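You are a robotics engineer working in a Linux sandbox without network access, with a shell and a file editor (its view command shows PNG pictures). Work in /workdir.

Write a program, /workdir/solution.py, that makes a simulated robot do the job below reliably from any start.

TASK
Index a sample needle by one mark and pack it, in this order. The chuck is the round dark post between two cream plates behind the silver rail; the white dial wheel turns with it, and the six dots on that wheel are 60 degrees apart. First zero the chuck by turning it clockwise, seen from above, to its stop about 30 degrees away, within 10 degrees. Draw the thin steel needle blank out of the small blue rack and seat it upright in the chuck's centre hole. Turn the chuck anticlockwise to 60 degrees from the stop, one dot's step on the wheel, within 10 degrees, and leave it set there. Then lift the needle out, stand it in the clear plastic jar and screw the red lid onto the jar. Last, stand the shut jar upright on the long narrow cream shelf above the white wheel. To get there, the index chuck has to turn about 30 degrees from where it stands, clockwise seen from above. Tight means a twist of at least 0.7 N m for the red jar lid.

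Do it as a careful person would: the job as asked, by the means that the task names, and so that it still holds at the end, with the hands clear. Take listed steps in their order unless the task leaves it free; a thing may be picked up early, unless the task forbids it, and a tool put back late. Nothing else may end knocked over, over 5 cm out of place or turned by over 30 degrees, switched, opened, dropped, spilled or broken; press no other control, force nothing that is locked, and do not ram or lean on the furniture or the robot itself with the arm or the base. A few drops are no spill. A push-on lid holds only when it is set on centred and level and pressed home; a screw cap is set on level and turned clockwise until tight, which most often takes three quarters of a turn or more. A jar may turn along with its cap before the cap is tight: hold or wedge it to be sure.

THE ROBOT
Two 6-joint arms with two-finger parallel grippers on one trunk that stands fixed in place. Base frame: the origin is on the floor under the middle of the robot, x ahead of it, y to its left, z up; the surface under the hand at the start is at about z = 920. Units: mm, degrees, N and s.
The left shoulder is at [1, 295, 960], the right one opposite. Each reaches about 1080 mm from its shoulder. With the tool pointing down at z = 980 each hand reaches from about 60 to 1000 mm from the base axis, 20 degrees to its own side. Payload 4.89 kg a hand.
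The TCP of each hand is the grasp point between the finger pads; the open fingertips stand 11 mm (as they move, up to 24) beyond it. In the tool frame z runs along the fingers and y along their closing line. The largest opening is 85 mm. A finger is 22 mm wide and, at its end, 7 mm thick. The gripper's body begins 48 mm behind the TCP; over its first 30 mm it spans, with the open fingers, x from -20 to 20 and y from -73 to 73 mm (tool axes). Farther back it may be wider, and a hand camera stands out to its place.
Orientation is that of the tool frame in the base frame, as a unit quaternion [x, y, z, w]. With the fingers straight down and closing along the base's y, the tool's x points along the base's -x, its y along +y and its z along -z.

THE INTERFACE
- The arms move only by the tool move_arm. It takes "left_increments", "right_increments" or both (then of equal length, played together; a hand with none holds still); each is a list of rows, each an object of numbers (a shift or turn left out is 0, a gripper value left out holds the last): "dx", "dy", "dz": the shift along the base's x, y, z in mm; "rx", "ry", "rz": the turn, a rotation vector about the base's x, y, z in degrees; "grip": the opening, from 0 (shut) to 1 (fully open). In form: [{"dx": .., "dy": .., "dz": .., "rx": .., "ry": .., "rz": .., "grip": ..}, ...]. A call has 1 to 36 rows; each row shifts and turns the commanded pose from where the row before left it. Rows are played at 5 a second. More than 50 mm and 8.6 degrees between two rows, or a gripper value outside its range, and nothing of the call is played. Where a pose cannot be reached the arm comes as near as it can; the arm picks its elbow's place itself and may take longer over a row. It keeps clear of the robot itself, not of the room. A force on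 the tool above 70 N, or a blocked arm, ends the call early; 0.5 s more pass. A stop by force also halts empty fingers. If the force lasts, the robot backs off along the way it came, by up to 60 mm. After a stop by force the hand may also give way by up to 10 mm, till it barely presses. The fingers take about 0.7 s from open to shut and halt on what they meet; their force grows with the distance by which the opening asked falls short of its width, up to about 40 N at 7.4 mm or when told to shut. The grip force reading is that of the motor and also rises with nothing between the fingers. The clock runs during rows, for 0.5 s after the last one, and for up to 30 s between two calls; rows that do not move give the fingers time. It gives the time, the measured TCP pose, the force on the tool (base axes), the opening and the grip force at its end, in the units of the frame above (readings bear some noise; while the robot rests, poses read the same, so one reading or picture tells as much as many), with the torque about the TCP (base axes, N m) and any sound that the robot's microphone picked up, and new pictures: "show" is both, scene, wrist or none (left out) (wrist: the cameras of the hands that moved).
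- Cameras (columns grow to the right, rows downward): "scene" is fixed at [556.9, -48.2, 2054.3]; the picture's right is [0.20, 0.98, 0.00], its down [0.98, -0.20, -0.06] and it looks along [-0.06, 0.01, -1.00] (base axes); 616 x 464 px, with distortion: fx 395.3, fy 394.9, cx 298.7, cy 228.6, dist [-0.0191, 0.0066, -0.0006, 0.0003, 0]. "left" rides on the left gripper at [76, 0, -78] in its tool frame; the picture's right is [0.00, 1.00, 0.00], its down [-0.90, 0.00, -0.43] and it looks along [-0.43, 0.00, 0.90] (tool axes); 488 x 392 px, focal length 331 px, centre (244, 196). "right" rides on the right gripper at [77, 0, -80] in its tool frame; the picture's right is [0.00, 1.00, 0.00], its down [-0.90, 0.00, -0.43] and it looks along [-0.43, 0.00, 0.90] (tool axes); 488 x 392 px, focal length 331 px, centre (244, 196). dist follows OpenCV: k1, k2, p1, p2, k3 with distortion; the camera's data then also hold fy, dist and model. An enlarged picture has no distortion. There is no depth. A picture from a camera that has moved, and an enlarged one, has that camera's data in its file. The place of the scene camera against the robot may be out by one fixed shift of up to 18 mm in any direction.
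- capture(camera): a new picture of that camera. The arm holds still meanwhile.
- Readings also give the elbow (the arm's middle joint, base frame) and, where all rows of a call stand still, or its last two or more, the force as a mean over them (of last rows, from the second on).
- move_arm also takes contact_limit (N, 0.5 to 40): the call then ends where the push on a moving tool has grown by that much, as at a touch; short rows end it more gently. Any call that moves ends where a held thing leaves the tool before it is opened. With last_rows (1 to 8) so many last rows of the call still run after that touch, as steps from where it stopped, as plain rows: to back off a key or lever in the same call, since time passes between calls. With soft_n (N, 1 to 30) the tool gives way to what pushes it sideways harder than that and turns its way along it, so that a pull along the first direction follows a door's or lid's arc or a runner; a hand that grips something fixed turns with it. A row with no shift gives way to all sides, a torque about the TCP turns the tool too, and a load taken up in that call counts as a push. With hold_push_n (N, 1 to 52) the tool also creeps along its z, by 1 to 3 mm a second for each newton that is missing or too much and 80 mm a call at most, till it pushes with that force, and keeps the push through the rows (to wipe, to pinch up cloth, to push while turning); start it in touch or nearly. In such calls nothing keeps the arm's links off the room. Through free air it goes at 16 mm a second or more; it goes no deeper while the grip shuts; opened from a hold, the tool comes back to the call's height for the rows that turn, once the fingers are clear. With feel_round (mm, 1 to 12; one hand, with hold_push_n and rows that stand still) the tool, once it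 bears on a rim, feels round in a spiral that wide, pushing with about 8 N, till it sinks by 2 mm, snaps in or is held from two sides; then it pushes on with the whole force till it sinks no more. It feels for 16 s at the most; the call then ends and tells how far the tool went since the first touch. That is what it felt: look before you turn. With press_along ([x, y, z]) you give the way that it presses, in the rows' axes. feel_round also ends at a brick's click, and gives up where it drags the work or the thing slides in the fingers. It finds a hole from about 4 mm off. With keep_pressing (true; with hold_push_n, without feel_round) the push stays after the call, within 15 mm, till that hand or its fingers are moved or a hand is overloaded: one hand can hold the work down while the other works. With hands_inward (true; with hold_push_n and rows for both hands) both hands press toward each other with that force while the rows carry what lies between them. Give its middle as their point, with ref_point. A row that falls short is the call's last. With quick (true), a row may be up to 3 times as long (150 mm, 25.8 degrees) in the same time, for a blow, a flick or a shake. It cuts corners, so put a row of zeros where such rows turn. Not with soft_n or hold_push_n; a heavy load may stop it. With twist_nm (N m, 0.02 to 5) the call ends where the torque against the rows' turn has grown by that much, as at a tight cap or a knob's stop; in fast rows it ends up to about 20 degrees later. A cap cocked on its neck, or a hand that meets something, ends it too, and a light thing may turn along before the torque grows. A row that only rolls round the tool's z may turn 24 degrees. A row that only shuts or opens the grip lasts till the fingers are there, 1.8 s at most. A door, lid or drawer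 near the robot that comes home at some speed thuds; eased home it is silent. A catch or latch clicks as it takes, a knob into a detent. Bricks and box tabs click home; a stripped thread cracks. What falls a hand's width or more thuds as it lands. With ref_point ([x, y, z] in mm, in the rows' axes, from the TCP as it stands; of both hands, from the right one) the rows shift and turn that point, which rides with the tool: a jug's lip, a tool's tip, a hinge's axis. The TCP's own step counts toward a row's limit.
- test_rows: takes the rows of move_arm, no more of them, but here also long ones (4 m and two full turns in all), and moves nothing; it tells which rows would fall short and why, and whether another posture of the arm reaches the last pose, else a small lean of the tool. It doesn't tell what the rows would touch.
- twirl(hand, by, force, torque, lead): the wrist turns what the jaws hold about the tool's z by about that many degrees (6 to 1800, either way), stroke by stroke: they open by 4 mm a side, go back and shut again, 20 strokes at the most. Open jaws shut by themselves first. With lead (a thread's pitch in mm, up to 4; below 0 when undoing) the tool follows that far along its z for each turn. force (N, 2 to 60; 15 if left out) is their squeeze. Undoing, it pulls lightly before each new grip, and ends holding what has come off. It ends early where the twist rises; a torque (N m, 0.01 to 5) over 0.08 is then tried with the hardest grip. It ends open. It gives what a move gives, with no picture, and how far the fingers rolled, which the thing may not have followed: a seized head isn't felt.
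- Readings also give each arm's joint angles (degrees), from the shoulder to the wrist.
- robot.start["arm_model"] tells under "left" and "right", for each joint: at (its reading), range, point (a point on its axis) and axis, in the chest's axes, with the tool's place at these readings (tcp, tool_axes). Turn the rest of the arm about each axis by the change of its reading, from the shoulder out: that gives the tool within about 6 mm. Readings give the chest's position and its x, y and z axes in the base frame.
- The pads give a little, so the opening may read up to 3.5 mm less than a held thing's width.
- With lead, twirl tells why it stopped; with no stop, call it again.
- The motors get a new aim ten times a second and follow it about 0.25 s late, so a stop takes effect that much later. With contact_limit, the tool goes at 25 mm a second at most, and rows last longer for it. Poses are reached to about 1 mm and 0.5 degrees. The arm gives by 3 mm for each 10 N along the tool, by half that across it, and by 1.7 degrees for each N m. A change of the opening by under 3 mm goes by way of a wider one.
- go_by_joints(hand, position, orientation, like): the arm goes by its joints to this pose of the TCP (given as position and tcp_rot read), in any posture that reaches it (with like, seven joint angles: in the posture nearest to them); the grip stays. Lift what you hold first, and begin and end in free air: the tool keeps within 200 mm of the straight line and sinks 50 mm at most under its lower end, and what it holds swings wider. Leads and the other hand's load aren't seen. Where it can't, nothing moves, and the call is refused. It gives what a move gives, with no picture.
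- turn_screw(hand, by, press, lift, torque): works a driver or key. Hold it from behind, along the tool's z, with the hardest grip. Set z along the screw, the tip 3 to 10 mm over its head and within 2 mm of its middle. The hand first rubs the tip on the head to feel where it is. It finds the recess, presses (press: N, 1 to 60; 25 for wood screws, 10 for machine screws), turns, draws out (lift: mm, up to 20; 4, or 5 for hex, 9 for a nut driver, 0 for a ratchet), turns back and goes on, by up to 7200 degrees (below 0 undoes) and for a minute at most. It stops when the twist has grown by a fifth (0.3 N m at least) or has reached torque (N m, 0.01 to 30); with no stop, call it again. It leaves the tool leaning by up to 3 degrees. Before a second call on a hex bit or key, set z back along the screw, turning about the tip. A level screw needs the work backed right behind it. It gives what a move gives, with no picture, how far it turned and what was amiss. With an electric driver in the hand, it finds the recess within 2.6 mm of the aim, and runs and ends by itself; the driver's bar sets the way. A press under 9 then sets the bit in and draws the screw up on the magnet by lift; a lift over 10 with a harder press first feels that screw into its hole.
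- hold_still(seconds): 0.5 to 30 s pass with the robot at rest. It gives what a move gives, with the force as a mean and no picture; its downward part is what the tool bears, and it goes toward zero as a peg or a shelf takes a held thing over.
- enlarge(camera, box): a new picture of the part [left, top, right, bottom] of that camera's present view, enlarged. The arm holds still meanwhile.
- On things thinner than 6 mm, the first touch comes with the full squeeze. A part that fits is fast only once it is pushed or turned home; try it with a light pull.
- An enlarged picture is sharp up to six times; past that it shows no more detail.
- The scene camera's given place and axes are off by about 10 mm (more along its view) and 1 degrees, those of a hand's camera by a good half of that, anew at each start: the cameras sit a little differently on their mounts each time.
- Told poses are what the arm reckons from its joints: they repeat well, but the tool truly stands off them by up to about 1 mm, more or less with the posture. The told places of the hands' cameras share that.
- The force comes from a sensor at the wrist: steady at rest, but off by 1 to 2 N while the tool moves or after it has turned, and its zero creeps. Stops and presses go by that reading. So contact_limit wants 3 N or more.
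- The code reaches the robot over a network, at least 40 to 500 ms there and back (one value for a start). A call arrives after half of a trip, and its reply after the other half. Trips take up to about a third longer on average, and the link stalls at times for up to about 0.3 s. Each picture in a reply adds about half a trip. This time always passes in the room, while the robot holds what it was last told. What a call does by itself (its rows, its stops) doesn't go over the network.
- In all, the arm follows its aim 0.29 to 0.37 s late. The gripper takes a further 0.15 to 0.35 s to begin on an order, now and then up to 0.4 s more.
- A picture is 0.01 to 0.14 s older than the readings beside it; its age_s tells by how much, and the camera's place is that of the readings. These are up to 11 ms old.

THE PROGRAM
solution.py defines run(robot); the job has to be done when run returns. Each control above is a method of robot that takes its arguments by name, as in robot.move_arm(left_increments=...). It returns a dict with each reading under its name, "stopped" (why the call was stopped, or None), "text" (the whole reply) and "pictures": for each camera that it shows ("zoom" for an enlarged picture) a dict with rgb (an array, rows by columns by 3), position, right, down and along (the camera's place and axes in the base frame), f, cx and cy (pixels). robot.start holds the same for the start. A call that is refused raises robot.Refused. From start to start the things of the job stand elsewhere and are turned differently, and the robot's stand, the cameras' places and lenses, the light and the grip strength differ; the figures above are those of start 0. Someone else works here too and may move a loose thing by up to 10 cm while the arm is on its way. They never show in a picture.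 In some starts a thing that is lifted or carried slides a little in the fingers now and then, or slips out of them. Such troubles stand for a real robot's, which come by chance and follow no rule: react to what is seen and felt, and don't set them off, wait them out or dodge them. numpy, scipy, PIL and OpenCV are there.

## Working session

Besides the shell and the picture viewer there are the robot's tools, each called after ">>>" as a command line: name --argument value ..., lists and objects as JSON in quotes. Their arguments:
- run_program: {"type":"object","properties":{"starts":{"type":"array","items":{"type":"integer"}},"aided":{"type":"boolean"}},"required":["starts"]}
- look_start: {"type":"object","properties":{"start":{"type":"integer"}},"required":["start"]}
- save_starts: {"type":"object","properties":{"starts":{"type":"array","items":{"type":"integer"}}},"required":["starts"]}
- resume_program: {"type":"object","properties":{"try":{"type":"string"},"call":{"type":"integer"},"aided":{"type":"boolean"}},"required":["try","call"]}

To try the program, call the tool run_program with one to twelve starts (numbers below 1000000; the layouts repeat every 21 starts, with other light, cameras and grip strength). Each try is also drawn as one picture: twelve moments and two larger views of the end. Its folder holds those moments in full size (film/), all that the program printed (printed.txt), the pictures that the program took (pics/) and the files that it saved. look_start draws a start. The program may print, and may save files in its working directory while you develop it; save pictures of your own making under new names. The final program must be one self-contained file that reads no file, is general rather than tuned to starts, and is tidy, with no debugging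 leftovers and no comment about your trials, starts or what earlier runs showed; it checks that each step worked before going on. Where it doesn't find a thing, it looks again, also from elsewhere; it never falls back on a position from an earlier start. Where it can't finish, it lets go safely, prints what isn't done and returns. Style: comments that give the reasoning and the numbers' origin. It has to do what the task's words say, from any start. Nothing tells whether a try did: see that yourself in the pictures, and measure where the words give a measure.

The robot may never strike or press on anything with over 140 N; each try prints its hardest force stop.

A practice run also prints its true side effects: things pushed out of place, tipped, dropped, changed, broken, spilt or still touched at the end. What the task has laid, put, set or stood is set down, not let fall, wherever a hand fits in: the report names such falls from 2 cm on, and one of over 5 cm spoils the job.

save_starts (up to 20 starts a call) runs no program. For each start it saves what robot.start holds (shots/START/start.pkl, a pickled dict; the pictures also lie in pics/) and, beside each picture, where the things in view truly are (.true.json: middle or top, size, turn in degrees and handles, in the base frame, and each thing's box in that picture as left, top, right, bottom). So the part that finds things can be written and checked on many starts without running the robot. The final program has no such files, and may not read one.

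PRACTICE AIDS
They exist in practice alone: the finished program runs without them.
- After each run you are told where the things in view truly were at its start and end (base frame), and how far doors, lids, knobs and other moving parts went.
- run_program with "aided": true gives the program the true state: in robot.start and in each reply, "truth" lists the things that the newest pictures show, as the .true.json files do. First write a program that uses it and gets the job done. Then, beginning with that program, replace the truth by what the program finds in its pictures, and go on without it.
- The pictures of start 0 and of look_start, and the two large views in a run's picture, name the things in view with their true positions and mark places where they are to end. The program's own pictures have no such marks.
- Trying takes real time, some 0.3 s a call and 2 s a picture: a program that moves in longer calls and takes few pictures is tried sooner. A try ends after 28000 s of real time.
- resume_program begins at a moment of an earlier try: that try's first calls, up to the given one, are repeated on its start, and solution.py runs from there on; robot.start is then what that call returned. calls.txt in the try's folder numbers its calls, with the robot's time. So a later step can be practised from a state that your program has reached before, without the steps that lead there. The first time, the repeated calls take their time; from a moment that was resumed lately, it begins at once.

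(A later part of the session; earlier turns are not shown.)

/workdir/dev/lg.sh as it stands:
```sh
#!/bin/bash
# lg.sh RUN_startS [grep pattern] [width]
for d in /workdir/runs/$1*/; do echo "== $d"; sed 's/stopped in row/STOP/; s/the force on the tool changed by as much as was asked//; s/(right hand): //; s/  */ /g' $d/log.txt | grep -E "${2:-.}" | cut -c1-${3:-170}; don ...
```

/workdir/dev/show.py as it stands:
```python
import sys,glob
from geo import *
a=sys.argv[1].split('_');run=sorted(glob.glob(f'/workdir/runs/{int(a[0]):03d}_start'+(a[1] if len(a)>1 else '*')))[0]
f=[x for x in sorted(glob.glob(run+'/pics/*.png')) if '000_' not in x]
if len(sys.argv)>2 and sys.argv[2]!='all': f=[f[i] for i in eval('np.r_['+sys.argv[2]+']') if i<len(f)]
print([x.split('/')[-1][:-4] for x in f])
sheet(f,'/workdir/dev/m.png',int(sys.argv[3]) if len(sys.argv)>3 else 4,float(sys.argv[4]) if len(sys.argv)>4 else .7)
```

>>> run_program --starts '[10500,10501,10502,10503,10505,10506,10507,10508,10509,10511,10512,10518]'

```text
start 10500: the program ran to its end; ended at 368 s after 174 calls; force stops 0; side effects: none; picture: runs/056_start10500/film.png
truly, at the start (base frame, mm): index chuck middle [685.0, -183.0, 1006.0], turned to 30.0 degrees (shut 0.0, open 240.0); needle blank middle [366.0, 167.0, 986.0], turned -90.0 degrees; index chuck bore top [685.0, -183.0, 1000.0], turned -60.0 degrees; needle jar middle [459.0, 0.0, 994.0], turned 25.0 degrees; narrow feed shelf top [800.0, -40.0, 1078.0], turned -90.0 degrees; blue needle rack middle [400.0, 169.0, 942.0], turned 0.0 degrees; needle pallet middle [711.0, -372.0, 1196.0], turned -90.0 degrees; needle pallet middle [710.0, -371.0, 1176.0], turned -91.0 degrees; red jar lid middle [380.0, -200.0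, 927.0], turned -90.0 degrees; needle pallet middle [711.0, -373.0, 1155.0], turned -90.0 degrees; needle pallet middle [710.0, -372.0, 1135.0], turned -90.0 degrees; needle pallet middle [711.0, -371.0, 1114.0], turned -91.0 degrees; banded card pack middle [402.0, 295.0, 957.0], turned -90.0 degrees; needle pallet middle [710.0, -373.0, 1094.0], turned -90.0 degrees; card holder middle [400.0, 295.0, 950.0], turned -90.0 degrees; needle pallet middle [711.0, -372.0, 1073.0], turned -90.0 degrees
truly, at the end (base frame, mm): index chuck middle [685.0, -183.0, 1006.0], turned to 60.1 degrees (shut 0.0, open 240.0); needle blank middle [810.0, -68.0, 1141.0], turned 77.0 degrees; index chuck bore top [685.0, -183.0, 1000.0], turned -30.0 degrees; needle jar middle [801.0, -61.0, 1152.0], turned 76.0 degrees; narrow feed shelf top [800.0, -40.0, 1078.0], turned -90.0 degrees; blue needle rack middle [400.0, 168.0, 942.0], turned 0.0 degrees; banded card pack middle [402.0, 295.0, 957.0], turned -90.0 degrees; white index wheel middle [654.0, 18.0, 975.0], turned to 60.1 degrees (shut 0.0, open 240.0); red jar lid middle [801.0, -61.0, 1222.0], turned -109.0 degrees; card holder middle [400.0, 295.0, 950.0], turned -90.0 degrees
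truly, parts that move: index chuck turns from 0 (shut) to 240 (open) degrees: 30 at the start, 0 to 60.1 on the way, 60.1 at the end; white index wheel turns from 0 (shut) to 240 (open) degrees: 30 at the start, 0 to 60.1 on the way, 60.1 at the end

start 10501: the program ran to its end; ended at 358 s after 177 calls; force stops 0; side effects: none; picture: runs/056_start10501/film.png
truly, at the start (base frame, mm): index chuck middle [685.0, -133.0, 1006.0], turned to 30.0 degrees (shut 0.0, open 240.0); needle blank middle [366.0, 202.0, 986.0], turned -90.0 degrees; index chuck bore top [685.0, -133.0, 1000.0], turned -60.0 degrees; needle jar middle [486.0, -3.0, 994.0], turned -132.0 degrees; narrow feed shelf top [800.0, 10.0, 1078.0], turned -90.0 degrees; needle pallet middle [711.0, -322.0, 1196.0], turned -90.0 degrees; needle pallet middle [710.0, -321.0, 1176.0], turned -91.0 degrees; needle pallet middle [710.0, -322.0, 1135.0], turned -90.0 degrees; needle pallet middle [711.0, -321.0, 1114.0], turned -91.0 degrees; red jar lid middle [380.0, -150.0, 927.0], turned -90.0 degrees; needle pallet middle [710.0, -323.0, 1094.0], turned -90.0 degrees; needle pallet middle [711.0, -322.0, 1073.0], turned -90.0 degrees; blue needle rack middle [400.0, 204.0, 942.0], turned 0.0 degrees; needle pallet middle [710.0, -321.0, 1053.0], turned -91.0 degrees; needle pallet middle [711.0, -323.0, 1033.0], turned -90.0 degrees; needle pallet middle [710.0, -322.0, 1012.0], turned -90.0 degrees
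truly, at the end (base frame, mm): index chuck middle [685.0, -133.0, 1006.0], turned to 60.3 degrees (shut 0.0, open 240.0); needle blank middle [809.0, 29.0, 1141.0], turned 76.0 degrees; index chuck bore top [685.0, -133.0, 1000.0], turned -30.0 degrees; needle jar middle [800.0, 23.0, 1152.0], turned -86.0 degrees; banded card pack middle [402.0, 345.0, 957.0], turned -90.0 degrees; card holder middle [400.0, 345.0, 950.0], turned -90.0 degrees; blue needle rack middle [401.0, 204.0, 942.0], turned 0.0 degrees; red jar lid middle [800.0, 23.0, 1222.0], turned -102.0 degrees; white index wheel middle [654.0, 68.0, 975.0], turned to 60.3 degrees (shut 0.0, open 240.0)
truly, parts that move: index chuck turns from 0 (shut) to 240 (open) degrees: 30 at the start, 0.3 to 60.3 on the way, 60.3 at the end; white index wheel turns from 0 (shut) to 240 (open) degrees: 30 at the start, 0.3 to 60.3 on the way, 60.3 at the end

start 10502: the program ran to its end; ended at 346 s after 186 calls; force stops 0; side effects: none; picture: runs/056_start10502/film.png
truly, at the start (base frame, mm): index chuck middle [685.0, -133.0, 1006.0], turned to 30.0 degrees (shut 0.0, open 240.0); needle blank middle [366.0, 109.0, 986.0], turned -90.0 degrees; index chuck bore top [685.0, -133.0, 1000.0], turned -60.0 degrees; needle jar middle [328.0, -66.0, 994.0], turned -31.0 degrees; narrow feed shelf top [800.0, 10.0, 1078.0], turned -90.0 degrees; blue needle rack middle [400.0, 111.0, 942.0], turned 0.0 degrees; red jar lid middle [380.0, -150.0, 927.0], turned -90.0 degrees; white index wheel middle [654.0, 68.0, 975.0], turned to 30.0 degrees (shut 0.0, open 240.0); needle pallet middle [711.0, -322.0, 1196.0], turned -90.0 degrees; needle pallet middle [710.0, -321.0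, 1176.0], turned -91.0 degrees; needle pallet middle [711.0, -323.0, 1155.0], turned -90.0 degrees; banded card pack middle [402.0, 345.0, 957.0], turned -90.0 degrees; needle pallet middle [710.0, -322.0, 1135.0], turned -90.0 degrees; card holder middle [400.0, 345.0, 950.0], turned -90.0 degrees; needle pallet middle [711.0, -321.0, 1114.0], turned -91.0 degrees
truly, at the end (base frame, mm): index chuck middle [685.0, -133.0, 1006.0], turned to 60.2 degrees (shut 0.0, open 240.0); needle blank middle [806.0, 28.0, 1141.0], turned -20.0 degrees; index chuck bore top [685.0, -133.0, 1000.0], turned -30.0 degrees; needle jar middle [798.0, 21.0, 1152.0], turned 12.0 degrees; narrow feed shelf top [800.0, 10.0, 1078.0], turned -90.0 degrees; blue needle rack middle [401.0, 111.0, 942.0], turned 0.0 degrees; banded card pack middle [402.0, 345.0, 957.0], turned -90.0 degrees; card holder middle [400.0, 345.0, 950.0], turned -90.0 degrees; red jar lid middle [798.0, 21.0, 1222.0], turned -106.0 degrees; white index wheel middle [654.0, 68.0, 975.0], turned to 60.2 degrees (shut 0.0, open 240.0)
truly, parts that move: index chuck turns from 0 (shut) to 240 (open) degrees: 30 at the start, 0.1 to 60.2 on the way, 60.2 at the end; white index wheel turns from 0 (shut) to 240 (open) degrees: 30 at the start, 0.1 to 60.2 on the way, 60.2 at the end

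start 10503: the program ran to its end; ended at 357 s after 178 calls; force stops 0; side effects: none; picture: runs/056_start10503/film.png
truly, at the start (base frame, mm): index chuck middle [685.0, -183.0, 1006.0], turned to 30.0 degrees (shut 0.0, open 240.0); needle blank middle [415.0, 98.0, 986.0], turned -90.0 degrees; index chuck bore top [685.0, -183.0, 1000.0], turned -60.0 degrees; needle jar middle [334.0, -26.0, 994.0], turned 120.0 degrees; narrow feed shelf top [800.0, -40.0, 1078.0], turned -90.0 degrees; blue needle rack middle [449.0, 100.0, 942.0], turned 0.0 degrees; red jar lid middle [380.0, -200.0, 927.0], turned -90.0 degrees; banded card pack middle [402.0, 295.0, 957.0], turned -90.0 degrees; card holder middle [400.0, 295.0, 950.0], turned -90.0 degrees; white index wheel middle [654.0, 18.0, 975.0], turned to 30.0 degrees (shut 0.0, open 240.0); needle pallet middle [711.0, -372.0, 1196.0], turned -90.0 degrees; needle pallet middle [710.0, -371.0, 1176.0], turned -90.0 degrees; needle pallet middle [710.0, -372.0, 1135.0], turned -90.0 degrees
truly, at the end (base frame, mm): index chuck middle [685.0, -183.0, 1006.0], turned to 60.1 degrees (shut 0.0, open 240.0); needle blank middle [813.0, -25.0, 1141.0], turned -21.0 degrees; index chuck bore top [685.0, -183.0, 1000.0], turned -30.0 degrees; needle jar middle [802.0, -27.0, 1152.0], turned 157.0 degrees; narrow feed shelf top [800.0, -40.0, 1078.0], turned -90.0 degrees; blue needle rack middle [450.0, 99.0, 942.0], turned 1.0 degrees; banded card pack middle [402.0, 295.0, 957.0], turned -90.0 degrees; white index wheel middle [654.0, 18.0, 975.0], turned to 60.1 degrees (shut 0.0, open 240.0); red jar lid middle [802.0, -27.0, 1222.0], turned -117.0 degrees; card holder middle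 [400.0, 295.0, 950.0], turned -90.0 degrees
truly, parts that move: index chuck turns from 0 (shut) to 240 (open) degrees: 30 at the start, 0.2 to 60.1 on the way, 60.1 at the end; white index wheel turns from 0 (shut) to 240 (open) degrees: 30 at the start, 0.2 to 60.1 on the way, 60.1 at the end

start 10505: the program ran to its end; ended at 342 s after 184 calls; force stops 0; side effects: none; picture: runs/056_start10505/film.png
truly, at the start (base frame, mm): index chuck middle [685.0, -183.0, 1006.0], turned to 30.0 degrees (shut 0.0, open 240.0); needle blank middle [366.0, 140.0, 986.0], turned -90.0 degrees; index chuck bore top [685.0, -183.0, 1000.0], turned -60.0 degrees; needle jar middle [460.0, -161.0, 994.0], turned -113.0 degrees; narrow feed shelf top [800.0, -40.0, 1078.0], turned -90.0 degrees; needle pallet middle [711.0, -372.0, 1196.0], turned -90.0 degrees; needle pallet middle [710.0, -371.0, 1176.0], turned -91.0 degrees; needle pallet middle [711.0, -373.0, 1155.0], turned -90.0 degrees; needle pallet middle [710.0, -372.0, 1135.0], turned -90.0 degrees; needle pallet middle [711.0, -371.0, 1114.0], turned -91.0 degrees; needle pallet middle [710.0, -373.0, 1094.0], turned -90.0 degrees; needle pallet middle [711.0, -372.0, 1073.0], turned -90.0 degrees; needle pallet middle [710.0, -371.0, 1053.0], turned -91.0 degrees; needle pallet middle [711.0, -373.0, 1033.0], turned -90.0 degrees; needle pallet middle [710.0, -372.0, 1012.0], turned -90.0 degrees; red jar lid middle [380.0, -200.0, 927.0], turned -90.0 degrees
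truly, at the end (base frame, mm): index chuck middle [685.0, -183.0, 1006.0], turned to 61.2 degrees (shut 0.0, open 240.0); needle blank middle [808.0, -34.0, 1141.0], turned 104.0 degrees; index chuck bore top [685.0, -183.0, 1000.0], turned -29.0 degrees; needle jar middle [800.0, -27.0, 1152.0], turned -41.0 degrees; blue needle rack middle [401.0, 142.0, 942.0], turned 0.0 degrees; banded card pack middle [402.0, 295.0, 957.0], turned -90.0 degrees; red jar lid middle [800.0, -27.0, 1222.0], turned -100.0 degrees; white index wheel middle [654.0, 18.0, 975.0], turned to 61.2 degrees (shut 0.0, open 240.0); card holder middle [400.0, 295.0, 950.0], turned -90.0 degrees
truly, parts that move: index chuck turns from 0 (shut) to 240 (open) degrees: 30 at the start, 0.5 to 61.2 on the way, 61.2 at the end; white index wheel turns from 0 (shut) to 240 (open) degrees: 30 at the start, 0.5 to 61.2 on the way, 61.2 at the end

start 10506: the program ran to its end; ended at 330 s after 171 calls; force stops 0; side effects: none; picture: runs/056_start10506/film.png
truly, at the start (base frame, mm): index chuck middle [685.0, -133.0, 1006.0], turned to 30.0 degrees (shut 0.0, open 240.0); needle blank middle [366.0, 205.0, 986.0], turned -90.0 degrees; index chuck bore top [685.0, -133.0, 1000.0], turned -60.0 degrees; needle jar middle [487.0, -7.0, 994.0], turned 88.0 degrees; narrow feed shelf top [800.0, 10.0, 1078.0], turned -90.0 degrees; blue needle rack middle [400.0, 207.0, 942.0], turned 0.0 degrees; red jar lid middle [380.0, -150.0, 927.0], turned -90.0 degrees; banded card pack middle [402.0, 345.0, 957.0], turned -90.0 degrees; needle pallet middle [711.0, -322.0, 1196.0], turned -90.0 degrees; card holder middle [400.0, 345.0, 950.0], turned -90.0 degrees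; needle pallet middle [710.0, -321.0, 1176.0], turned -91.0 degrees; white index wheel middle [654.0, 68.0, 975.0], turned to 30.0 degrees (shut 0.0, open 240.0); needle pallet middle [710.0, -322.0, 1135.0], turned -90.0 degrees; needle pallet middle [711.0, -321.0, 1114.0], turned -91.0 degrees
truly, at the end (base frame, mm): index chuck middle [685.0, -133.0, 1006.0], turned to 59.2 degrees (shut 0.0, open 240.0); needle blank middle [790.0, 28.0, 1141.0], turned 94.0 degrees; index chuck bore top [685.0, -133.0, 1000.0], turned -31.0 degrees; needle jar middle [800.0, 22.0, 1152.0], turned 150.0 degrees; narrow feed shelf top [800.0, 10.0, 1078.0], turned -90.0 degrees; banded card pack middle [402.0, 345.0, 957.0], turned -90.0 degrees; card holder middle [400.0, 345.0, 950.0], turned -90.0 degrees; blue needle rack middle [400.0, 207.0, 942.0], turned 0.0 degrees; red jar lid middle [800.0, 22.0, 1222.0], turned -98.0 degrees; white index wheel middle [654.0, 68.0, 975.0], turned to 59.2 degrees (shut 0.0, open 240.0)
truly, parts that move: index chuck turns from 0 (shut) to 240 (open) degrees: 30 at the start, 0.1 to 59.2 on the way, 59.2 at the end; white index wheel turns from 0 (shut) to 240 (open) degrees: 30 at the start, 0.1 to 59.2 on the way, 59.2 at the end

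start 10507: the program ran to its end; ended at 371 s after 195 calls; force stops 0; side effects: none; picture: runs/056_start10507/film.png
truly, at the start (base frame, mm): index chuck middle [685.0, -133.0, 1006.0], turned to 30.0 degrees (shut 0.0, open 240.0); needle blank middle [366.0, 125.0, 986.0], turned -90.0 degrees; index chuck bore top [685.0, -133.0, 1000.0], turned -60.0 degrees; needle jar middle [488.0, -180.0, 994.0], turned -124.0 degrees; narrow feed shelf top [800.0, 10.0, 1078.0], turned -90.0 degrees; blue needle rack middle [400.0, 127.0, 942.0], turned 0.0 degrees; red jar lid middle [380.0, -150.0, 927.0], turned -90.0 degrees; needle pallet middle [711.0, -322.0, 1196.0], turned -90.0 degrees; banded card pack middle [402.0, 345.0, 957.0], turned -90.0 degrees; needle pallet middle [711.0, -323.0, 1155.0], turned -90.0 degrees; white index wheel middle [654.0, 68.0, 975.0], turned to 30.0 degrees (shut 0.0, open 240.0); needle pallet middle [710.0, -322.0, 1135.0], turned -90.0 degrees
truly, at the end (base frame, mm): index chuck middle [685.0, -133.0, 1006.0], turned to 61.7 degrees (shut 0.0, open 240.0); needle blank middle [808.0, 32.0, 1141.0], turned 116.0 degrees; index chuck bore top [685.0, -133.0, 1000.0], turned -28.0 degrees; needle jar middle [801.0, 23.0, 1152.0], turned -38.0 degrees; narrow feed shelf top [800.0, 10.0, 1078.0], turned -90.0 degrees; blue needle rack middle [401.0, 127.0, 942.0], turned 0.0 degrees; banded card pack middle [402.0, 345.0, 957.0], turned -90.0 degrees; card holder middle [400.0, 345.0, 950.0], turned -90.0 degrees; red jar lid middle [801.0, 23.0, 1222.0], turned -99.0 degrees; white index wheel middle [654.0, 68.0, 975.0], turned to 61.7 degrees (shut 0.0, open 240.0)
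truly, parts that move: index chuck turns from 0 (shut) to 240 (open) degrees: 30 at the start, 0.2 to 61.7 on the way, 61.7 at the end; white index wheel turns from 0 (shut) to 240 (open) degrees: 30 at the start, 0.2 to 61.7 on the way, 61.7 at the end

start 10508: the program ran to its end; ended at 306 s after 173 calls; force stops 0; side effects: none; picture: runs/056_start10508/film.png
truly, at the start (base frame, mm): index chuck middle [685.0, -133.0, 1006.0], turned to 30.0 degrees (shut 0.0, open 240.0); needle blank middle [401.0, 148.0, 986.0], turned -90.0 degrees; index chuck bore top [685.0, -133.0, 1000.0], turned -60.0 degrees; needle jar middle [460.0, 18.0, 994.0], turned 148.0 degrees; narrow feed shelf top [800.0, 10.0, 1078.0], turned -90.0 degrees; needle pallet middle [711.0, -322.0, 1196.0], turned -90.0 degrees; needle pallet middle [711.0, -323.0, 1155.0], turned -90.0 degrees; needle pallet middle [710.0, -322.0, 1135.0], turned -90.0 degrees; blue needle rack middle [435.0, 150.0, 942.0], turned 0.0 degrees; needle pallet middle [711.0, -321.0, 1114.0], turned -91.0 degrees; red jar lid middle [380.0, -150.0, 927.0], turned -90.0 degrees; needle pallet middle [710.0, -323.0, 1094.0], turned -90.0 degrees; needle pallet middle [711.0, -322.0, 1073.0], turned -90.0 degrees; needle pallet middle [710.0, -321.0, 1053.0], turned -91.0 degrees; needle pallet middle [711.0, -323.0, 1033.0], turned -90.0 degrees; banded card pack middle [402.0, 345.0, 957.0], turned -90.0 degrees
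truly, at the end (base frame, mm): index chuck middle [685.0, -133.0, 1006.0], turned to 61.1 degrees (shut 0.0, open 240.0); needle blank middle [806.0, 29.0, 1141.0], turned -10.0 degrees; index chuck bore top [685.0, -133.0, 1000.0], turned -29.0 degrees; needle jar middle [800.0, 21.0, 1152.0], turned -157.0 degrees; narrow feed shelf top [800.0, 10.0, 1078.0], turned -90.0 degrees; blue needle rack middle [437.0, 149.0, 942.0], turned 1.0 degrees; banded card pack middle [402.0, 345.0, 957.0], turned -90.0 degrees; card holder middle [400.0, 345.0, 950.0], turned -90.0 degrees; red jar lid middle [800.0, 21.0, 1222.0], turned -102.0 degrees; white index wheel middle [654.0, 68.0, 975.0], turned to 61.1 degrees (shut 0.0, open 240.0)
truly, parts that move: index chuck turns from 0 (shut) to 240 (open) degrees: 30 at the start, 0.5 to 61.1 on the way, 61.1 at the end; white index wheel turns from 0 (shut) to 240 (open) degrees: 30 at the start, 0.5 to 61.1 on the way, 61.1 at the end

start 10509: the program ran to its end; ended at 360 s after 185 calls; force stops 0; side effects: none; picture: runs/056_start10509/film.png
truly, at the start (base frame, mm): index chuck middle [685.0, -133.0, 1006.0], turned to 30.0 degrees (shut 0.0, open 240.0); needle blank middle [366.0, 220.0, 986.0], turned -90.0 degrees; index chuck bore top [685.0, -133.0, 1000.0], turned -60.0 degrees; needle jar middle [398.0, 104.0, 994.0], turned 128.0 degrees; narrow feed shelf top [800.0, 10.0, 1078.0], turned -90.0 degrees; blue needle rack middle [400.0, 222.0, 942.0], turned 0.0 degrees; red jar lid middle [380.0, -150.0, 927.0], turned -90.0 degrees; banded card pack middle [402.0, 345.0, 957.0], turned -90.0 degrees; card holder middle [400.0, 345.0, 950.0], turned -90.0 degrees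; needle pallet middle [711.0, -322.0, 1196.0], turned -90.0 degrees; needle pallet middle [710.0, -321.0, 1176.0], turned -91.0 degrees; needle pallet middle [711.0, -323.0, 1155.0], turned -90.0 degrees; needle pallet middle [710.0, -322.0, 1135.0], turned -90.0 degrees; needle pallet middle [711.0, -321.0, 1114.0], turned -91.0 degrees; white index wheel middle [654.0, 68.0, 975.0], turned to 30.0 degrees (shut 0.0, open 240.0); needle pallet middle [710.0, -323.0, 1094.0], turned -90.0 degrees
truly, at the end (base frame, mm): index chuck middle [685.0, -133.0, 1006.0], turned to 60.9 degrees (shut 0.0, open 240.0); needle blank middle [806.0, 31.0, 1141.0], turned 68.0 degrees; index chuck bore top [685.0, -133.0, 1000.0], turned -29.0 degrees; needle jar middle [799.0, 23.0, 1152.0], turned 171.0 degrees; banded card pack middle [402.0, 345.0, 957.0], turned -90.0 degrees; card holder middle [400.0, 345.0, 950.0], turned -90.0 degrees; blue needle rack middle [400.0, 222.0, 942.0], turned 0.0 degrees; red jar lid middle [799.0, 23.0, 1222.0], turned -108.0 degrees; white index wheel middle [654.0, 68.0, 975.0], turned to 60.9 degrees (shut 0.0, open 240.0)
truly, parts that move: index chuck turns from 0 (shut) to 240 (open) degrees: 30 at the start, 0.4 to 60.9 on the way, 60.9 at the end; white index wheel turns from 0 (shut) to 240 (open) degrees: 30 at the start, 0.4 to 60.9 on the way, 60.9 at the end

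start 10511: the program ran to its end; ended at 252 s after 169 calls; force stops 0; side effects: none; picture: runs/056_start10511/film.png
truly, at the start (base frame, mm): index chuck middle [685.0, -133.0, 1006.0], turned to 30.0 degrees (shut 0.0, open 240.0); needle blank middle [440.0, 149.0, 986.0], turned -90.0 degrees; index chuck bore top [685.0, -133.0, 1000.0], turned -60.0 degrees; needle jar middle [401.0, -229.0, 994.0], turned 21.0 degrees; narrow feed shelf top [800.0, 10.0, 1078.0], turned -90.0 degrees; needle pallet middle [711.0, -322.0, 1196.0], turned -90.0 degrees; needle pallet middle [710.0, -321.0, 1176.0], turned -91.0 degrees; needle pallet middle [711.0, -323.0, 1155.0], turned -90.0 degrees; needle pallet middle [710.0, -322.0, 1135.0], turned -90.0 degrees; needle pallet middle [711.0, -321.0, 1114.0], turned -91.0 degrees; needle pallet middle [710.0, -323.0, 1094.0], turned -90.0 degrees; needle pallet middle [711.0, -322.0, 1073.0], turned -90.0 degrees; blue needle rack middle [477.0, 150.0, 942.0], turned 0.0 degrees; needle pallet middle [710.0, -321.0, 1053.0], turned -91.0 degrees; needle pallet middle [711.0, -323.0, 1033.0], turned -90.0 degrees; needle pallet middle [710.0, -322.0, 1012.0], turned -90.0 degrees
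truly, at the end (base frame, mm): index chuck middle [685.0, -133.0, 1006.0], turned to 0.7 degrees (shut 0.0, open 240.0); needle blank middle [439.0, 148.0, 986.0], turned -91.0 degrees; index chuck bore top [685.0, -133.0, 1000.0], turned -89.0 degrees; needle jar middle [401.0, -229.0, 994.0], turned 21.0 degrees; narrow feed shelf top [800.0, 10.0, 1078.0], turned -90.0 degrees; blue needle rack middle [477.0, 150.0, 942.0], turned 0.0 degrees; white index wheel middle [654.0, 68.0, 975.0], turned to 0.7 degrees (shut 0.0, open 240.0); banded card pack middle [402.0, 345.0, 957.0], turned -90.0 degrees; card holder middle [400.0, 345.0, 950.0], turned -90.0 degrees; red jar lid middle [380.0, -150.0, 927.0], turned -90.0 degrees
truly, parts that move: index chuck turns from 0 (shut) to 240 (open) degrees: 30 at the start, 0.7 to 30.2 on the way, 0.7 at the end; white index wheel turns from 0 (shut) to 240 (open) degrees: 30 at the start, 0.7 to 30.2 on the way, 0.7 at the end
Stopped: the needle has moved. Not done: seating the needle in the chuck; indexing the chuck; standing the needle in the jar; setting the lid on the jar; screwing the lid down; tightening the lid; standing the jar on the shelf

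start 10512: the program ran to its end; ended at 324 s after 174 calls; force stops 0; side effects: none; picture: runs/056_start10512/film.png
truly, at the start (base frame, mm): index chuck middle [685.0, -133.0, 1006.0], turned to 30.0 degrees (shut 0.0, open 240.0); needle blank middle [366.0, 111.0, 986.0], turned -90.0 degrees; index chuck bore top [685.0, -133.0, 1000.0], turned -60.0 degrees; needle jar middle [441.0, 9.0, 994.0], turned -31.0 degrees; narrow feed shelf top [800.0, 10.0, 1078.0], turned -90.0 degrees; needle pallet middle [711.0, -322.0, 1196.0], turned -90.0 degrees; needle pallet middle [710.0, -321.0, 1176.0], turned -91.0 degrees; blue needle rack middle [400.0, 113.0, 942.0], turned 0.0 degrees; needle pallet middle [711.0, -323.0, 1155.0], turned -90.0 degrees; needle pallet middle [710.0, -322.0, 1135.0], turned -90.0 degrees; needle pallet middle [711.0, -321.0, 1114.0], turned -91.0 degrees; red jar lid middle [380.0, -150.0, 927.0], turned -90.0 degrees; needle pallet middle [710.0, -323.0, 1094.0], turned -90.0 degrees; needle pallet middle [711.0, -322.0, 1073.0], turned -90.0 degrees; needle pallet middle [710.0, -321.0, 1053.0], turned -91.0 degrees; banded card pack middle [402.0, 345.0, 957.0], turned -90.0 degrees
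truly, at the end (base frame, mm): index chuck middle [685.0, -133.0, 1006.0], turned to 60.4 degrees (shut 0.0, open 240.0); needle blank middle [806.0, 29.0, 1141.0], turned 81.0 degrees; index chuck bore top [685.0, -133.0, 1000.0], turned -30.0 degrees; needle jar middle [799.0, 20.0, 1152.0], turned 23.0 degrees; blue needle rack middle [400.0, 112.0, 942.0], turned 1.0 degrees; banded card pack middle [402.0, 345.0, 957.0], turned -90.0 degrees; card holder middle [400.0, 345.0, 950.0], turned -90.0 degrees; red jar lid middle [799.0, 20.0, 1222.0], turned -102.0 degrees; white index wheel middle [654.0, 68.0, 975.0], turned to 60.4 degrees (shut 0.0, open 240.0)
truly, parts that move: index chuck turns from 0 (shut) to 240 (open) degrees: 30 at the start, 0.2 to 60.4 on the way, 60.4 at the end; white index wheel turns from 0 (shut) to 240 (open) degrees: 30 at the start, 0.2 to 60.4 on the way, 60.4 at the end

start 10518: the program ran to its end; ended at 350 s after 174 calls; force stops 0; side effects: none; picture: runs/056_start10518/film.png
truly, at the start (base frame, mm): index chuck middle [735.0, -183.0, 1006.0], turned to 30.0 degrees (shut 0.0, open 240.0); needle blank middle [416.0, 174.0, 986.0], turned -90.0 degrees; index chuck bore top [735.0, -183.0, 1000.0], turned -60.0 degrees; needle jar middle [399.0, 15.0, 994.0], turned 65.0 degrees; narrow feed shelf top [850.0, -40.0, 1078.0], turned -90.0 degrees; blue needle rack middle [450.0, 176.0, 942.0], turned 0.0 degrees; banded card pack middle [452.0, 295.0, 957.0], turned -90.0 degrees; red jar lid middle [430.0, -200.0, 927.0], turned -90.0 degrees
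truly, at the end (base frame, mm): index chuck middle [735.0, -183.0, 1006.0], turned to 59.9 degrees (shut 0.0, open 240.0); needle blank middle [844.0, -32.0, 1141.0], turned -19.0 degrees; index chuck bore top [735.0, -183.0, 1000.0], turned -30.0 degrees; needle jar middle [851.0, -26.0, 1152.0], turned 106.0 degrees; narrow feed shelf top [850.0, -40.0, 1078.0], turned -90.0 degrees; blue needle rack middle [450.0, 176.0, 942.0], turned 0.0 degrees; banded card pack middle [452.0, 295.0, 957.0], turned -90.0 degrees
truly, parts that move: index chuck turns from 0 (shut) to 240 (open) degrees: 30 at the start, 0.2 to 59.9 on the way, 59.9 at the end; white index wheel turns from 0 (shut) to 240 (open) degrees: 30 at the start, 0.2 to 59.9 on the way, 59.9 at the end
```

```bash
cd /workdir/dev; ./lg.sh 056 'TROUBLE|thud|crack' 170
```

```text
== /workdir/runs/056_start10500/
== /workdir/runs/056_start10501/
== /workdir/runs/056_start10502/
== /workdir/runs/056_start10503/
== /workdir/runs/056_start10505/
== /workdir/runs/056_start10506/
== /workdir/runs/056_start10507/
!!! TROUBLE the needle has stayed in the fingers
== /workdir/runs/056_start10508/
== /workdir/runs/056_start10509/
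== /workdir/runs/056_start10511/
!!! TROUBLE what the right hand held has slipped out
!!! TROUBLE the needle has moved
!!! TROUBLE the needle has moved
!!! TROUBLE the needle has moved
!!! TROUBLE the needle has moved
!!! TROUBLE the needle has moved
!!! TROUBLE the needle has moved
!!! TROUBLE the needle has moved
!!! TROUBLE the needle has moved
!!! TROUBLE the needle has moved
!!! TROUBLE the needle has moved
!!! TROUBLE the needle has moved
!!! TROUBLE the needle has moved
== /workdir/runs/056_start10512/
== /workdir/runs/056_start10518/
```

```bash
cd /workdir/dev; grep -n -A62 '^37 ' ../runs/056_start10511/log.txt | cut -c1-170 | cut -d- -f2-; python3 show.py 56_10511 14:26 4 0.7; grep -B14 -A18 TROUBLE ../runs/056_start10507/log.txt | cut -c1-170
```

```text
61:37 needle_in_rack>hover_over capture
    find_rack [477.6 149.3 -0.2] 
38 64.7s needle_in_rack>sight_needle r [ 478.8 149.6 1110.9] F[-0.7 -1.6 -0.2] Mz 0.04 o24.6 j6 88  
39 needle_in_rack>sight_needle enlarge
    trace_needle ([440. 149. 969.] [ 438.1 148.4 1033. ] 0.44) 
    trace_needle ([466.3 149.9 969. ] [ 457.6 143.3 1033. ] 0.07) 
    trace_needle ([489.4 149.1 969. ] [ 486.4 145.4 1033. ] 0.06) 
    trace_needle ([515.3 152.1 969. ] [ 517.7 156.2 1033. ] 0.06) 
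40 68.3s needle_in_rack>sight_needle r [ 477.7 149.9 1109.9] F[-0.9 -2.8 -0.1] Mz -0.04 o24.6 j6 -2  
41 needle_in_rack>sight_needle enlarge
    trace_needle ([440.5 149.8 969. ] [ 438.8 150.4 1033. ] 0.62) 
    trace_needle ([465.5 149.4 969. ] [ 465.3 149.6 1033. ] 0.08) 
    trace_needle ([489.5 149.4 969. ] [ 487.3 152.1 1033. ] 0.09) 
    trace_needle ([513.1 150.1 969. ] [ 515.5 145.9 1033. ] 0.09) 
   = sight_needle ([440.3 148. 965. ] [-0. -0. 1.])
42 70.4s seat_needle>draw_needle r [ 436.7 147.2 1075.6] F[-0.3 -2.6 0.7] Mz -0.01 o24.6 j6 1  
43 seat_needle>draw_needle enlarge
    trace_needle ([440. 148.2 969. ] [ 438.8 146.9 1033. ] 0.56) 
44 73.4s draw_needle>pinch_needle r [ 437.1 146.4 1041.8] F[-0.2 0. -0.5] Mz -0.01 o24.6 j6 1  
45 75.4s pinch_needle>grip r [ 437.1 146.5 1041.8] F[ 0. 0.1 -0.7] Mz -0.02 o3.1 j6 1  
46 77.6s seat_needle>draw_needle r [ 436.2 146.7 1103.6] F[-0.4 -0.2 0.3] Mz -0.03 o0.0 j6 1 stopped in row 8 (right hand): the held thing left the tool 
47 79.6s draw_needle>release r [ 435.7 146.5 1103.6] F[0.1 0.7 0.7] Mz -0.02 o8.2 j6 1  
!!! TROUBLE what the right hand held has slipped out
48 81.3s seat_needle>search r [ 434.9 146.4 1229.6] F[ 0.1 0. -0.5] Mz -0.03 o8.2 j6 1  
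49 83.5s seat_needle>search r [ 370.6 -0.6 1310.4] F[-0.2 0.8 -2.2] Mz 0.0 o8.2 j6 38  
50 seat_needle>search capture
    find_open_jar [ 400.6 -230.5 920. ] 
51 86.0s needle_in_rack>hover_over r [ 477.1 149.9 1229.6] F[-1. 0.6 -0.2] Mz 0.0 o8.2 j6 43  
52 needle_in_rack>hover_over capture
    find_rack [477.4 149.3 -0.1] 
53 88.7s needle_in_rack>sight_needle r [ 477.3 149.9 1110.2] F[ 0.5 0.4 -1.4] Mz 0.04 o24.2 j6 88  
54 needle_in_rack>sight_needle enlarge
    trace_needle ([439.9 148.9 969. ] [ 435.7 147.6 1033. ] 0.43) 
    trace_needle ([465.7 149.5 969. ] [ 463.2 147.6 1033. ] 0.06) 
    trace_needle ([489.6 149.5 969. ] [ 485.9 145. 1033. ] 0.07) 
    trace_needle ([513.3 149.1 969. ] [ 508.9 141.6 1033. ] 0.06) 
55 92.5s needle_in_rack>sight_needle r [ 477.7 149.4 1110. ] F[ 0.1 0. -0.4] Mz -0.02 o24.2 j6 -2  
56 needle_in_rack>sight_needle enlarge
    trace_needle ([440.2 149.8 969. ] [ 435.7 151.2 1033. ] 0.58) 
    trace_needle ([465.8 149. 969. ] [ 460.6 153. 1033. ] 0.08) 
    trace_needle ([489.5 149.2 969. ] [ 487.8 151.2 1033. ] 0.08) 
    trace_needle ([513.4 149.3 969. ] [ 516.6 144. 1033. ] 0.09) 
   = sight_needle ([440.6 125. 965. ] [-0.1 0.3 0.9])
57 94.8s seat_needle>draw_needle r [ 433.4 160.3 1070.6] F[ 0.2 0.2 -0.1] Mz -0.08 o24.2 j6 8  
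58 seat_needle>draw_needle enlarge
    trace_needle ([441.3 125.4 969.2] [ 436.2 146.6 1029.3] 0.03) 
!!! TROUBLE the needle has moved
59 97.0s seat_needle>search r [ 432.9 159.5 1229.3] F[-0.2 0.2 0.2] Mz -0.02 o24.2 j6 1  
60 99.4s seat_needle>search r [ 370.6 0.6 1309.9] F[ 0.1 0.9 -0.6] Mz 0.01 o24.2 j6 39  
61 seat_needle>search capture
    find_open_jar [ 400.6 -229.9 920. ] 
62 101.9s needle_in_rack>hover_over r [ 476.5 149.3 1229.6] F[-0.2 -0.1 -0.2] Mz 0.02 o24.2 j6 43  
63 needle_in_rack>hover_over capture
    find_rack [477.5 149.2 -0.3] 
64 104.5s needle_in_rack>sight_needle r [ 477.1 149.6 1109.9] F[-0.1 1.2 -1.7] Mz 0.02 o24.2 j6 88  
65 needle_in_rack>sight_needle enlarge
    trace_needle ([440. 148.9 969. ] [ 435.5 147.5 1033. ] 0.41) 
    trace_needle ([465.4 149.2 969. ] [ 467. 150.4 1033. ] 0.07) 
    trace_needle ([489.5 149.2 969. ] [ 487. 146.2 1033. ] 0.07) 
    trace_needle ([513.4 148.9 969. ] [ 508.7 141.2 1033. ] 0.07) 
66 108.4s needle_in_rack>sight_needle r [ 477.1 149.6 1110.3] F[-0.2 0.3 -0.4] Mz -0.03 o24.2 j6 -2  
67 needle_in_rack>sight_needle enlarge
    trace_needle ([440.2 149.8 969. ] [ 436. 151.2 1033. ] 0.58) 
['046_right', '049_zoom', '051_zoom', '054_zoom', '063_right', '065_right', '068_zoom', '070_zoom', '073_zoom', '076_right', '079_right', '081_zoom']
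84 147.1s pinch_needle>grip r [ 679.4 -131.2 1129.2] F[-0.1 -0.4 0. ] Mz 0.01 o3.3 j6 29  
85 150.7s stand_needle_in_jar>draw_needle r [ 465.9 -133.1 1229. ] F[-0.1 0. -0.5] Mz -0.01 o3.3 j6 35  
86 152.3s stand_needle_in_jar>hover_over r [ 487.5 -234.4 1230.7] F[ 0.2 0.9 -0.2] Mz 0.0 o3.3 j6 7  
87 stand_needle_in_jar>hover_over capture
    find_open_jar [ 487.9 -178.8 920. ] 
88 153.9s stand_needle_in_jar r [ 487.4 -178.9 1219.7] F[ 0.8 0. -0.5] Mz 0.0 o3.3 j6 14  
89 155.9s stand_needle_in_jar r [ 487.8 -178.6 1112.4] F[0.1 0.5 0.2] Mz 0.01 o3.3 j6 14  
90 stand_needle_in_jar>confirm enlarge
    find_open_jar [ 487.1 -179.4 920. ] 
91 159.4s stand_needle_in_jar>feel r [ 486.5 -179.5 1063.6] F[ 0.3 0.1 -0.2] Mz -0.01 o3.3 j6 14  
92 160.8s stand_needle_in_jar>release r [ 486.5 -179.4 1063.6] F[0.3 0. 0.2] Mz 0.0 o7.6 j6 14  
93 162.4s stand_needle_in_jar r [ 486.2 -179.6 1071.8] F[ 0. 0.3 -1.3] Mz -0.01 o7.6 j6 14  
94 164.4s stand_needle_in_jar>release r [ 486.5 -179.6 1072.3] F[-0.2 -0.1 -0.5] Mz -0.02 o3.3 j6 14  
95 167.2s stand_needle_in_jar r [ 487.6 -180.1 1137.6] F[ 0.1 -0.5 -0.5] Mz -0.02 o3.3 j6 14  
!!! TROUBLE the needle has stayed in the fingers
96 168.8s stand_needle_in_jar>hover_over r [ 487.1 -180.3 1230.1] F[-0.2 0. -0.8] Mz -0.02 o3.3 j6 14  
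97 170.2s stand_needle_in_jar>hover_over r [ 487.4 -233.5 1230.2] F[ 0. 0.2 -0.5] Mz 0.0 o3.3 j6 7  
98 stand_needle_in_jar>hover_over capture
    find_open_jar [ 487.3 -178.6 920. ] 
99 171.7s stand_needle_in_jar r [ 487.2 -179.5 1219.8] F[ 0.1 0. -0.3] Mz -0.01 o3.3 j6 13  
100 173.7s stand_needle_in_jar r [ 488. -178.5 1112.1] F[0.3 0. 0.5] Mz 0.0 o3.3 j6 14  
101 stand_needle_in_jar>confirm enlarge
    find_open_jar [ 486.7 -178.8 920. ] 
102 177.2s stand_needle_in_jar>feel r [ 486.2 -177.8 1065. ] F[-0.5 -0.5 -0.1] Mz -0.01 o3.3 j6 14  
103 178.6s stand_needle_in_jar>release r [ 486.1 -177.9 1065. ] F[ 0.1 -0.4 -0.1] Mz 0.0 o7.9 j6 14  
104 180.2s stand_needle_in_jar r [ 486.2 -178.2 1073. ] F[ 0.2 -0.5 -0.6] Mz -0.02 o7.9 j6 14  
105 182.0s stand_needle_in_jar>release r [ 486.2 -178.1 1073. ] F[-0.3 0.1 -0.6] Mz -0.02 o0.0 j6 14  
106 184.8s stand_needle_in_jar r [ 486.5 -179.1 1138.3] F[ 0.2 -0.1 -0.7] Mz -0.03 o0.0 j6 13  
107 186.4s needle_is_in_jar>hover_over r [ 486.8 -179.2 1229.8] F[-0.2 -0.6 -0.7] Mz -0.02 o0.0 j6 13  
108 187.6s needle_is_in_jar>hover_over r [ 486.8 -179.2 1229.8] F[-0.1 -0.4 -0.4] Mz -0.04 o0.0 j6 14  
109 needle_is_in_jar>hover_over capture
    find_open_jar [ 485.9 -178.6 920. ] 
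110 191.2s stand_needle_in_jar>needle_is_in_jar r [ 485.9 -193.7 1138.7] F[-1.9 -4.5 2.2] Mz -0.08 o0.0 j6 102  
```

View /workdir/dev/m.png

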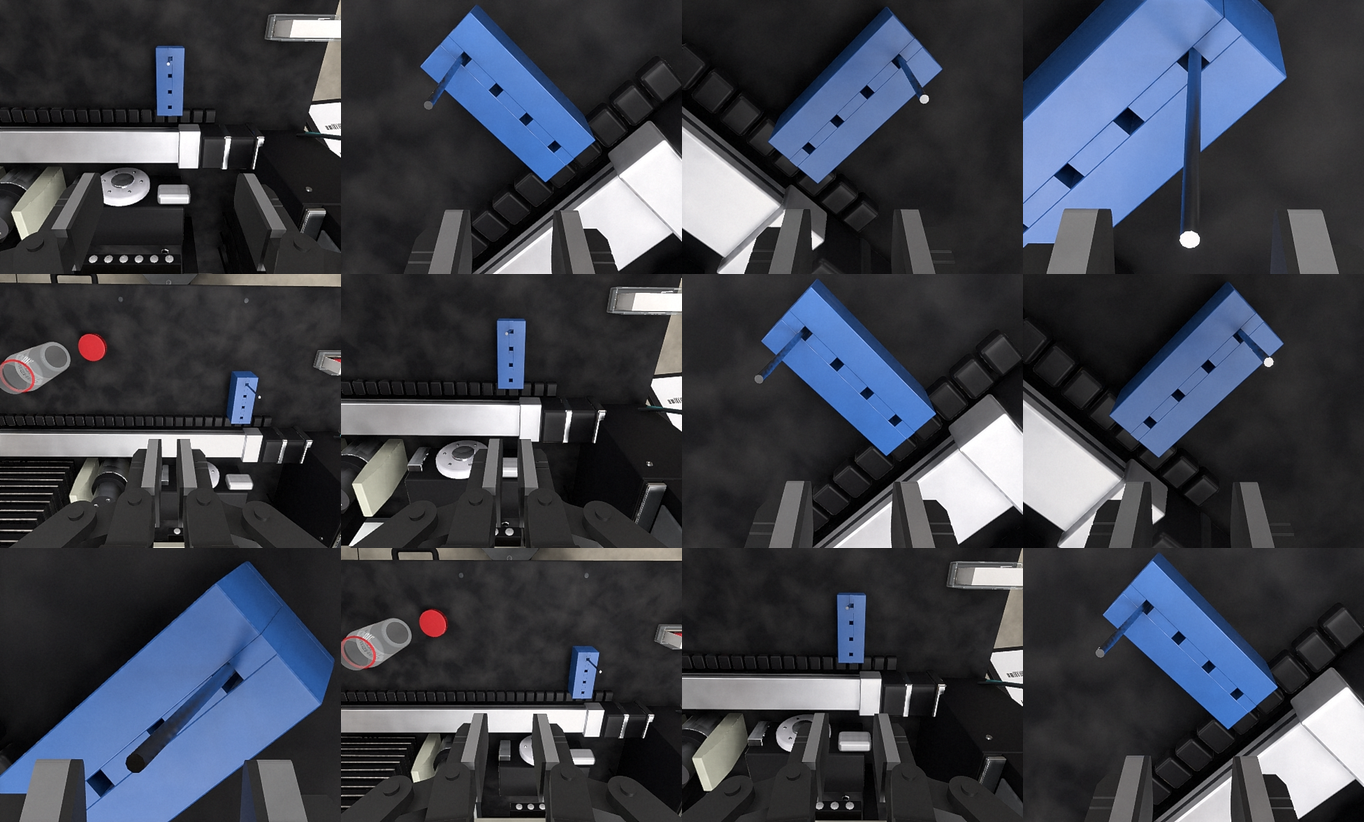

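```bash
cat > /workdir/solution.py <<'EOF'
import numpy as np
def run(robot):
    s = robot.start
    print({k: s[k] for k in ('t','right_position','right_opening','stopped') if k in s})
    for c in ('right','scene','left'):
        r = robot.capture(camera=c)
        print([ (t['name'], t['centre'], t.get('tilt')) for t in r.get('truth') or [] if t['name'] in ('needle blank','needle jar')])
EOF
cp /workdir/solution.py /workdir/dev/peek.py
```

```text
(no output)
```

>>> resume_program --try "056_start10507" --call 93 --aided true

```text
start 10507: the program ran to its end; ended at 163 s after 3 calls; force stops 0; side effects: needle jar is still touched; picture: runs/057_start10507/film.png
truly, at the start (base frame, mm): index chuck middle [685.0, -133.0, 1006.0], turned to 30.0 degrees (shut 0.0, open 240.0); needle blank middle [366.0, 125.0, 986.0], turned -90.0 degrees; index chuck bore top [685.0, -133.0, 1000.0], turned -60.0 degrees; needle jar middle [488.0, -180.0, 994.0], turned -124.0 degrees; narrow feed shelf top [800.0, 10.0, 1078.0], turned -90.0 degrees; blue needle rack middle [400.0, 127.0, 942.0], turned 0.0 degrees; red jar lid middle [380.0, -150.0, 927.0], turned -90.0 degrees; needle pallet middle [711.0, -322.0, 1196.0], turned -90.0 degrees; banded card pack middle [402.0, 345.0, 957.0], turned -90.0 degrees; needle pallet middle [711.0, -323.0, 1155.0], turned -90.0 degrees; white index wheel middle [654.0, 68.0, 975.0], turned to 30.0 degrees (shut 0.0, open 240.0); needle pallet middle [710.0, -322.0, 1135.0], turned -90.0 degrees
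truly, at the end (base frame, mm): index chuck middle [685.0, -133.0, 1006.0], turned to 61.7 degrees (shut 0.0, open 240.0); needle blank middle [489.0, -180.0, 992.0], turned 31.0 degrees; index chuck bore top [685.0, -133.0, 1000.0], turned -28.0 degrees; needle jar middle [488.0, -180.0, 1002.0], turned -124.0 degrees; narrow feed shelf top [800.0, 10.0, 1078.0], turned -90.0 degrees; red jar lid middle [380.0, -150.0, 927.0], turned -90.0 degrees; needle pallet middle [711.0, -321.0, 992.0], turned -91.0 degrees; needle pallet middle [710.0, -323.0, 971.0], turned -90.0 degrees; needle pallet middle [711.0, -322.0, 951.0], turned -90.0 degrees; needle pallet middle [711.0, -322.0, 1196.0], turned -90.0 degrees; needle pallet middle [710.0, -321.0, 930.0], turned -91.0 degrees; white index wheel middle [654.0, 68.0, 975.0], turned to 61.7 degrees (shut 0.0, open 240.0); blue needle rack middle [401.0, 127.0, 942.0], turned 0.0 degrees; banded card pack middle [402.0, 345.0, 957.0], turned -90.0 degrees; card holder middle [400.0, 345.0, 950.0], turned -90.0 degrees
truly, parts that move: index chuck turns from 0 (shut) to 240 (open) degrees: 30 at the start, 0.2 to 61.7 on the way, 61.7 at the end; white index wheel turns from 0 (shut) to 240 (open) degrees: 30 at the start, 0.2 to 61.7 on the way, 61.7 at the end
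{'t': 162.4, 'right_position': [486.1, -179.4, 1071.6], 'right_opening': 7.6, 'stopped': None}
[('needle blank', [489.0, -180.0, 992.0], 2), ('needle jar', [488.0, -180.0, 1002.0], 0)]
[('needle blank', [489.0, -180.0, 992.0], 2), ('needle jar', [488.0, -180.0, 1002.0], 0)]
[('needle blank', [489.0, -180.0, 992.0], 2), ('needle jar', [488.0, -180.0, 1002.0], 0)]
```

```bash
cat > /workdir/solution.py <<'EOF'
import numpy as np
def run(robot):
    r = robot.start
    def mv(*rows): return robot.move_arm(right_increments=list(rows)+[{'dx':0}]*2)
    def go(z):
        nonlocal r
        d = z - r['right_position'][2]; n = int(abs(d)/4)+1
        r = mv(*[{'dz': d/n}]*n)
    for depth in (23, 24, 25, 26, 27, 28, 29):
        go(1092-depth); z = r['right_position']
        r = mv({'grip': 8/85}); o = r['right_opening']; g = r['right_grip_force']
        go(1100-depth)
        c = robot.capture(camera='scene')
        print(depth, z, o, g, [(t['centre'], t.get('tilt')) for t in c.get('truth') or [] if t['name'] in ('needle blank','needle jar')])
        r = mv({'grip': 0})
EOF
```

```text
(no output)
```

>>> resume_program --try "056_start10507" --call 90 --aided true

```text
start 10507: the program ran to its end; ended at 207 s after 35 calls; force stops 0; side effects: none; picture: runs/058_start10507/film.png
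truly, at the start (base frame, mm): index chuck middle [685.0, -133.0, 1006.0], turned to 30.0 degrees (shut 0.0, open 240.0); needle blank middle [366.0, 125.0, 986.0], turned -90.0 degrees; index chuck bore top [685.0, -133.0, 1000.0], turned -60.0 degrees; needle jar middle [488.0, -180.0, 994.0], turned -124.0 degrees; narrow feed shelf top [800.0, 10.0, 1078.0], turned -90.0 degrees; blue needle rack middle [400.0, 127.0, 942.0], turned 0.0 degrees; red jar lid middle [380.0, -150.0, 927.0], turned -90.0 degrees; needle pallet middle [711.0, -322.0, 1196.0], turned -90.0 degrees; banded card pack middle [402.0, 345.0, 957.0], turned -90.0 degrees; needle pallet middle [711.0, -323.0, 1155.0], turned -90.0 degrees; white index wheel middle [654.0, 68.0, 975.0], turned to 30.0 degrees (shut 0.0, open 240.0); needle pallet middle [710.0, -322.0, 1135.0], turned -90.0 degrees
truly, at the end (base frame, mm): index chuck middle [685.0, -133.0, 1006.0], turned to 61.7 degrees (shut 0.0, open 240.0); needle blank middle [483.0, -169.0, 983.0], turned 30.0 degrees; index chuck bore top [685.0, -133.0, 1000.0], turned -28.0 degrees; needle jar middle [488.0, -180.0, 994.0], turned -124.0 degrees; narrow feed shelf top [800.0, 10.0, 1078.0], turned -90.0 degrees; red jar lid middle [380.0, -150.0, 927.0], turned -90.0 degrees; needle pallet middle [710.0, -321.0, 1053.0], turned -91.0 degrees; needle pallet middle [711.0, -322.0, 1073.0], turned -90.0 degrees; needle pallet middle [711.0, -323.0, 1033.0], turned -90.0 degrees; needle pallet middle [710.0, -322.0, 1012.0], turned -90.0 degrees; needle pallet middle [711.0, -321.0, 992.0], turned -91.0 degrees; needle pallet middle [710.0, -323.0, 971.0], turned -90.0 degrees; needle pallet middle [711.0, -322.0, 951.0], turned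 -90.0 degrees; needle pallet middle [711.0, -322.0, 1196.0], turned -90.0 degrees; needle pallet middle [710.0, -321.0, 930.0], turned -91.0 degrees; white index wheel middle [654.0, 68.0, 975.0], turned to 61.7 degrees (shut 0.0, open 240.0)
truly, parts that move: index chuck turns from 0 (shut) to 240 (open) degrees: 30 at the start, 0.2 to 61.7 on the way, 61.7 at the end; white index wheel turns from 0 (shut) to 240 (open) degrees: 30 at the start, 0.2 to 61.7 on the way, 61.7 at the end
23 [488.1, -178.5, 1069.1] 7.9 0.2 [([489.0, -167.0, 983.0], 10), ([488.0, -179.0, 994.0], 1)]
24 [487.8, -178.8, 1068.6] 7.9 0.1 [([489.0, -167.0, 983.0], 10), ([488.0, -179.0, 994.0], 0)]
25 [487.7, -178.7, 1067.7] 7.9 0.1 [([489.0, -167.0, 983.0], 10), ([488.0, -179.0, 994.0], 0)]
26 [487.7, -178.9, 1065.7] 7.9 0.0 [([488.0, -168.0, 983.0], 10), ([488.0, -179.0, 994.0], 0)]
27 [487.6, -178.8, 1065.6] 7.9 0.1 [([487.0, -168.0, 983.0], 10), ([488.0, -179.0, 994.0], 0)]
28 [487.5, -178.9, 1064.2] 7.9 0.0 [([486.0, -168.0, 983.0], 10), ([488.0, -179.0, 994.0], 0)]
29 [487.6, -178.8, 1063.1] 7.9 0.0 [([484.0, -168.0, 983.0], 10), ([488.0, -179.0, 994.0], 0)]
```

```bash
cat > /workdir/solution.py <<'EOF'
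import numpy as np
def run(robot):
    r = robot.start
    def mv(*rows): return robot.move_arm(right_increments=list(rows)+[{'dx':0}]*2)
    def go(z):
        nonlocal r
        d = z - r['right_position'][2]; n = int(abs(d)/4)+1
        r = mv(*[{'dz': d/n}]*n)
    for depth in (29, 28, 27, 26, 25, 24, 23, 22, 20):
        go(1092-depth); z = r['right_position']
        r = mv({'grip': 22/85}); o = r['right_opening']; g = r['right_grip_force']
        c = robot.capture(camera='scene')
        print(depth, z, o, g, r['right_wrist_force'], [(t['centre'], t.get('tilt')) for t in c.get('truth') or [] if t['name'] in ('needle jar',)])
        r = mv({'grip': 0})
EOF
```

```text
(no output)
```

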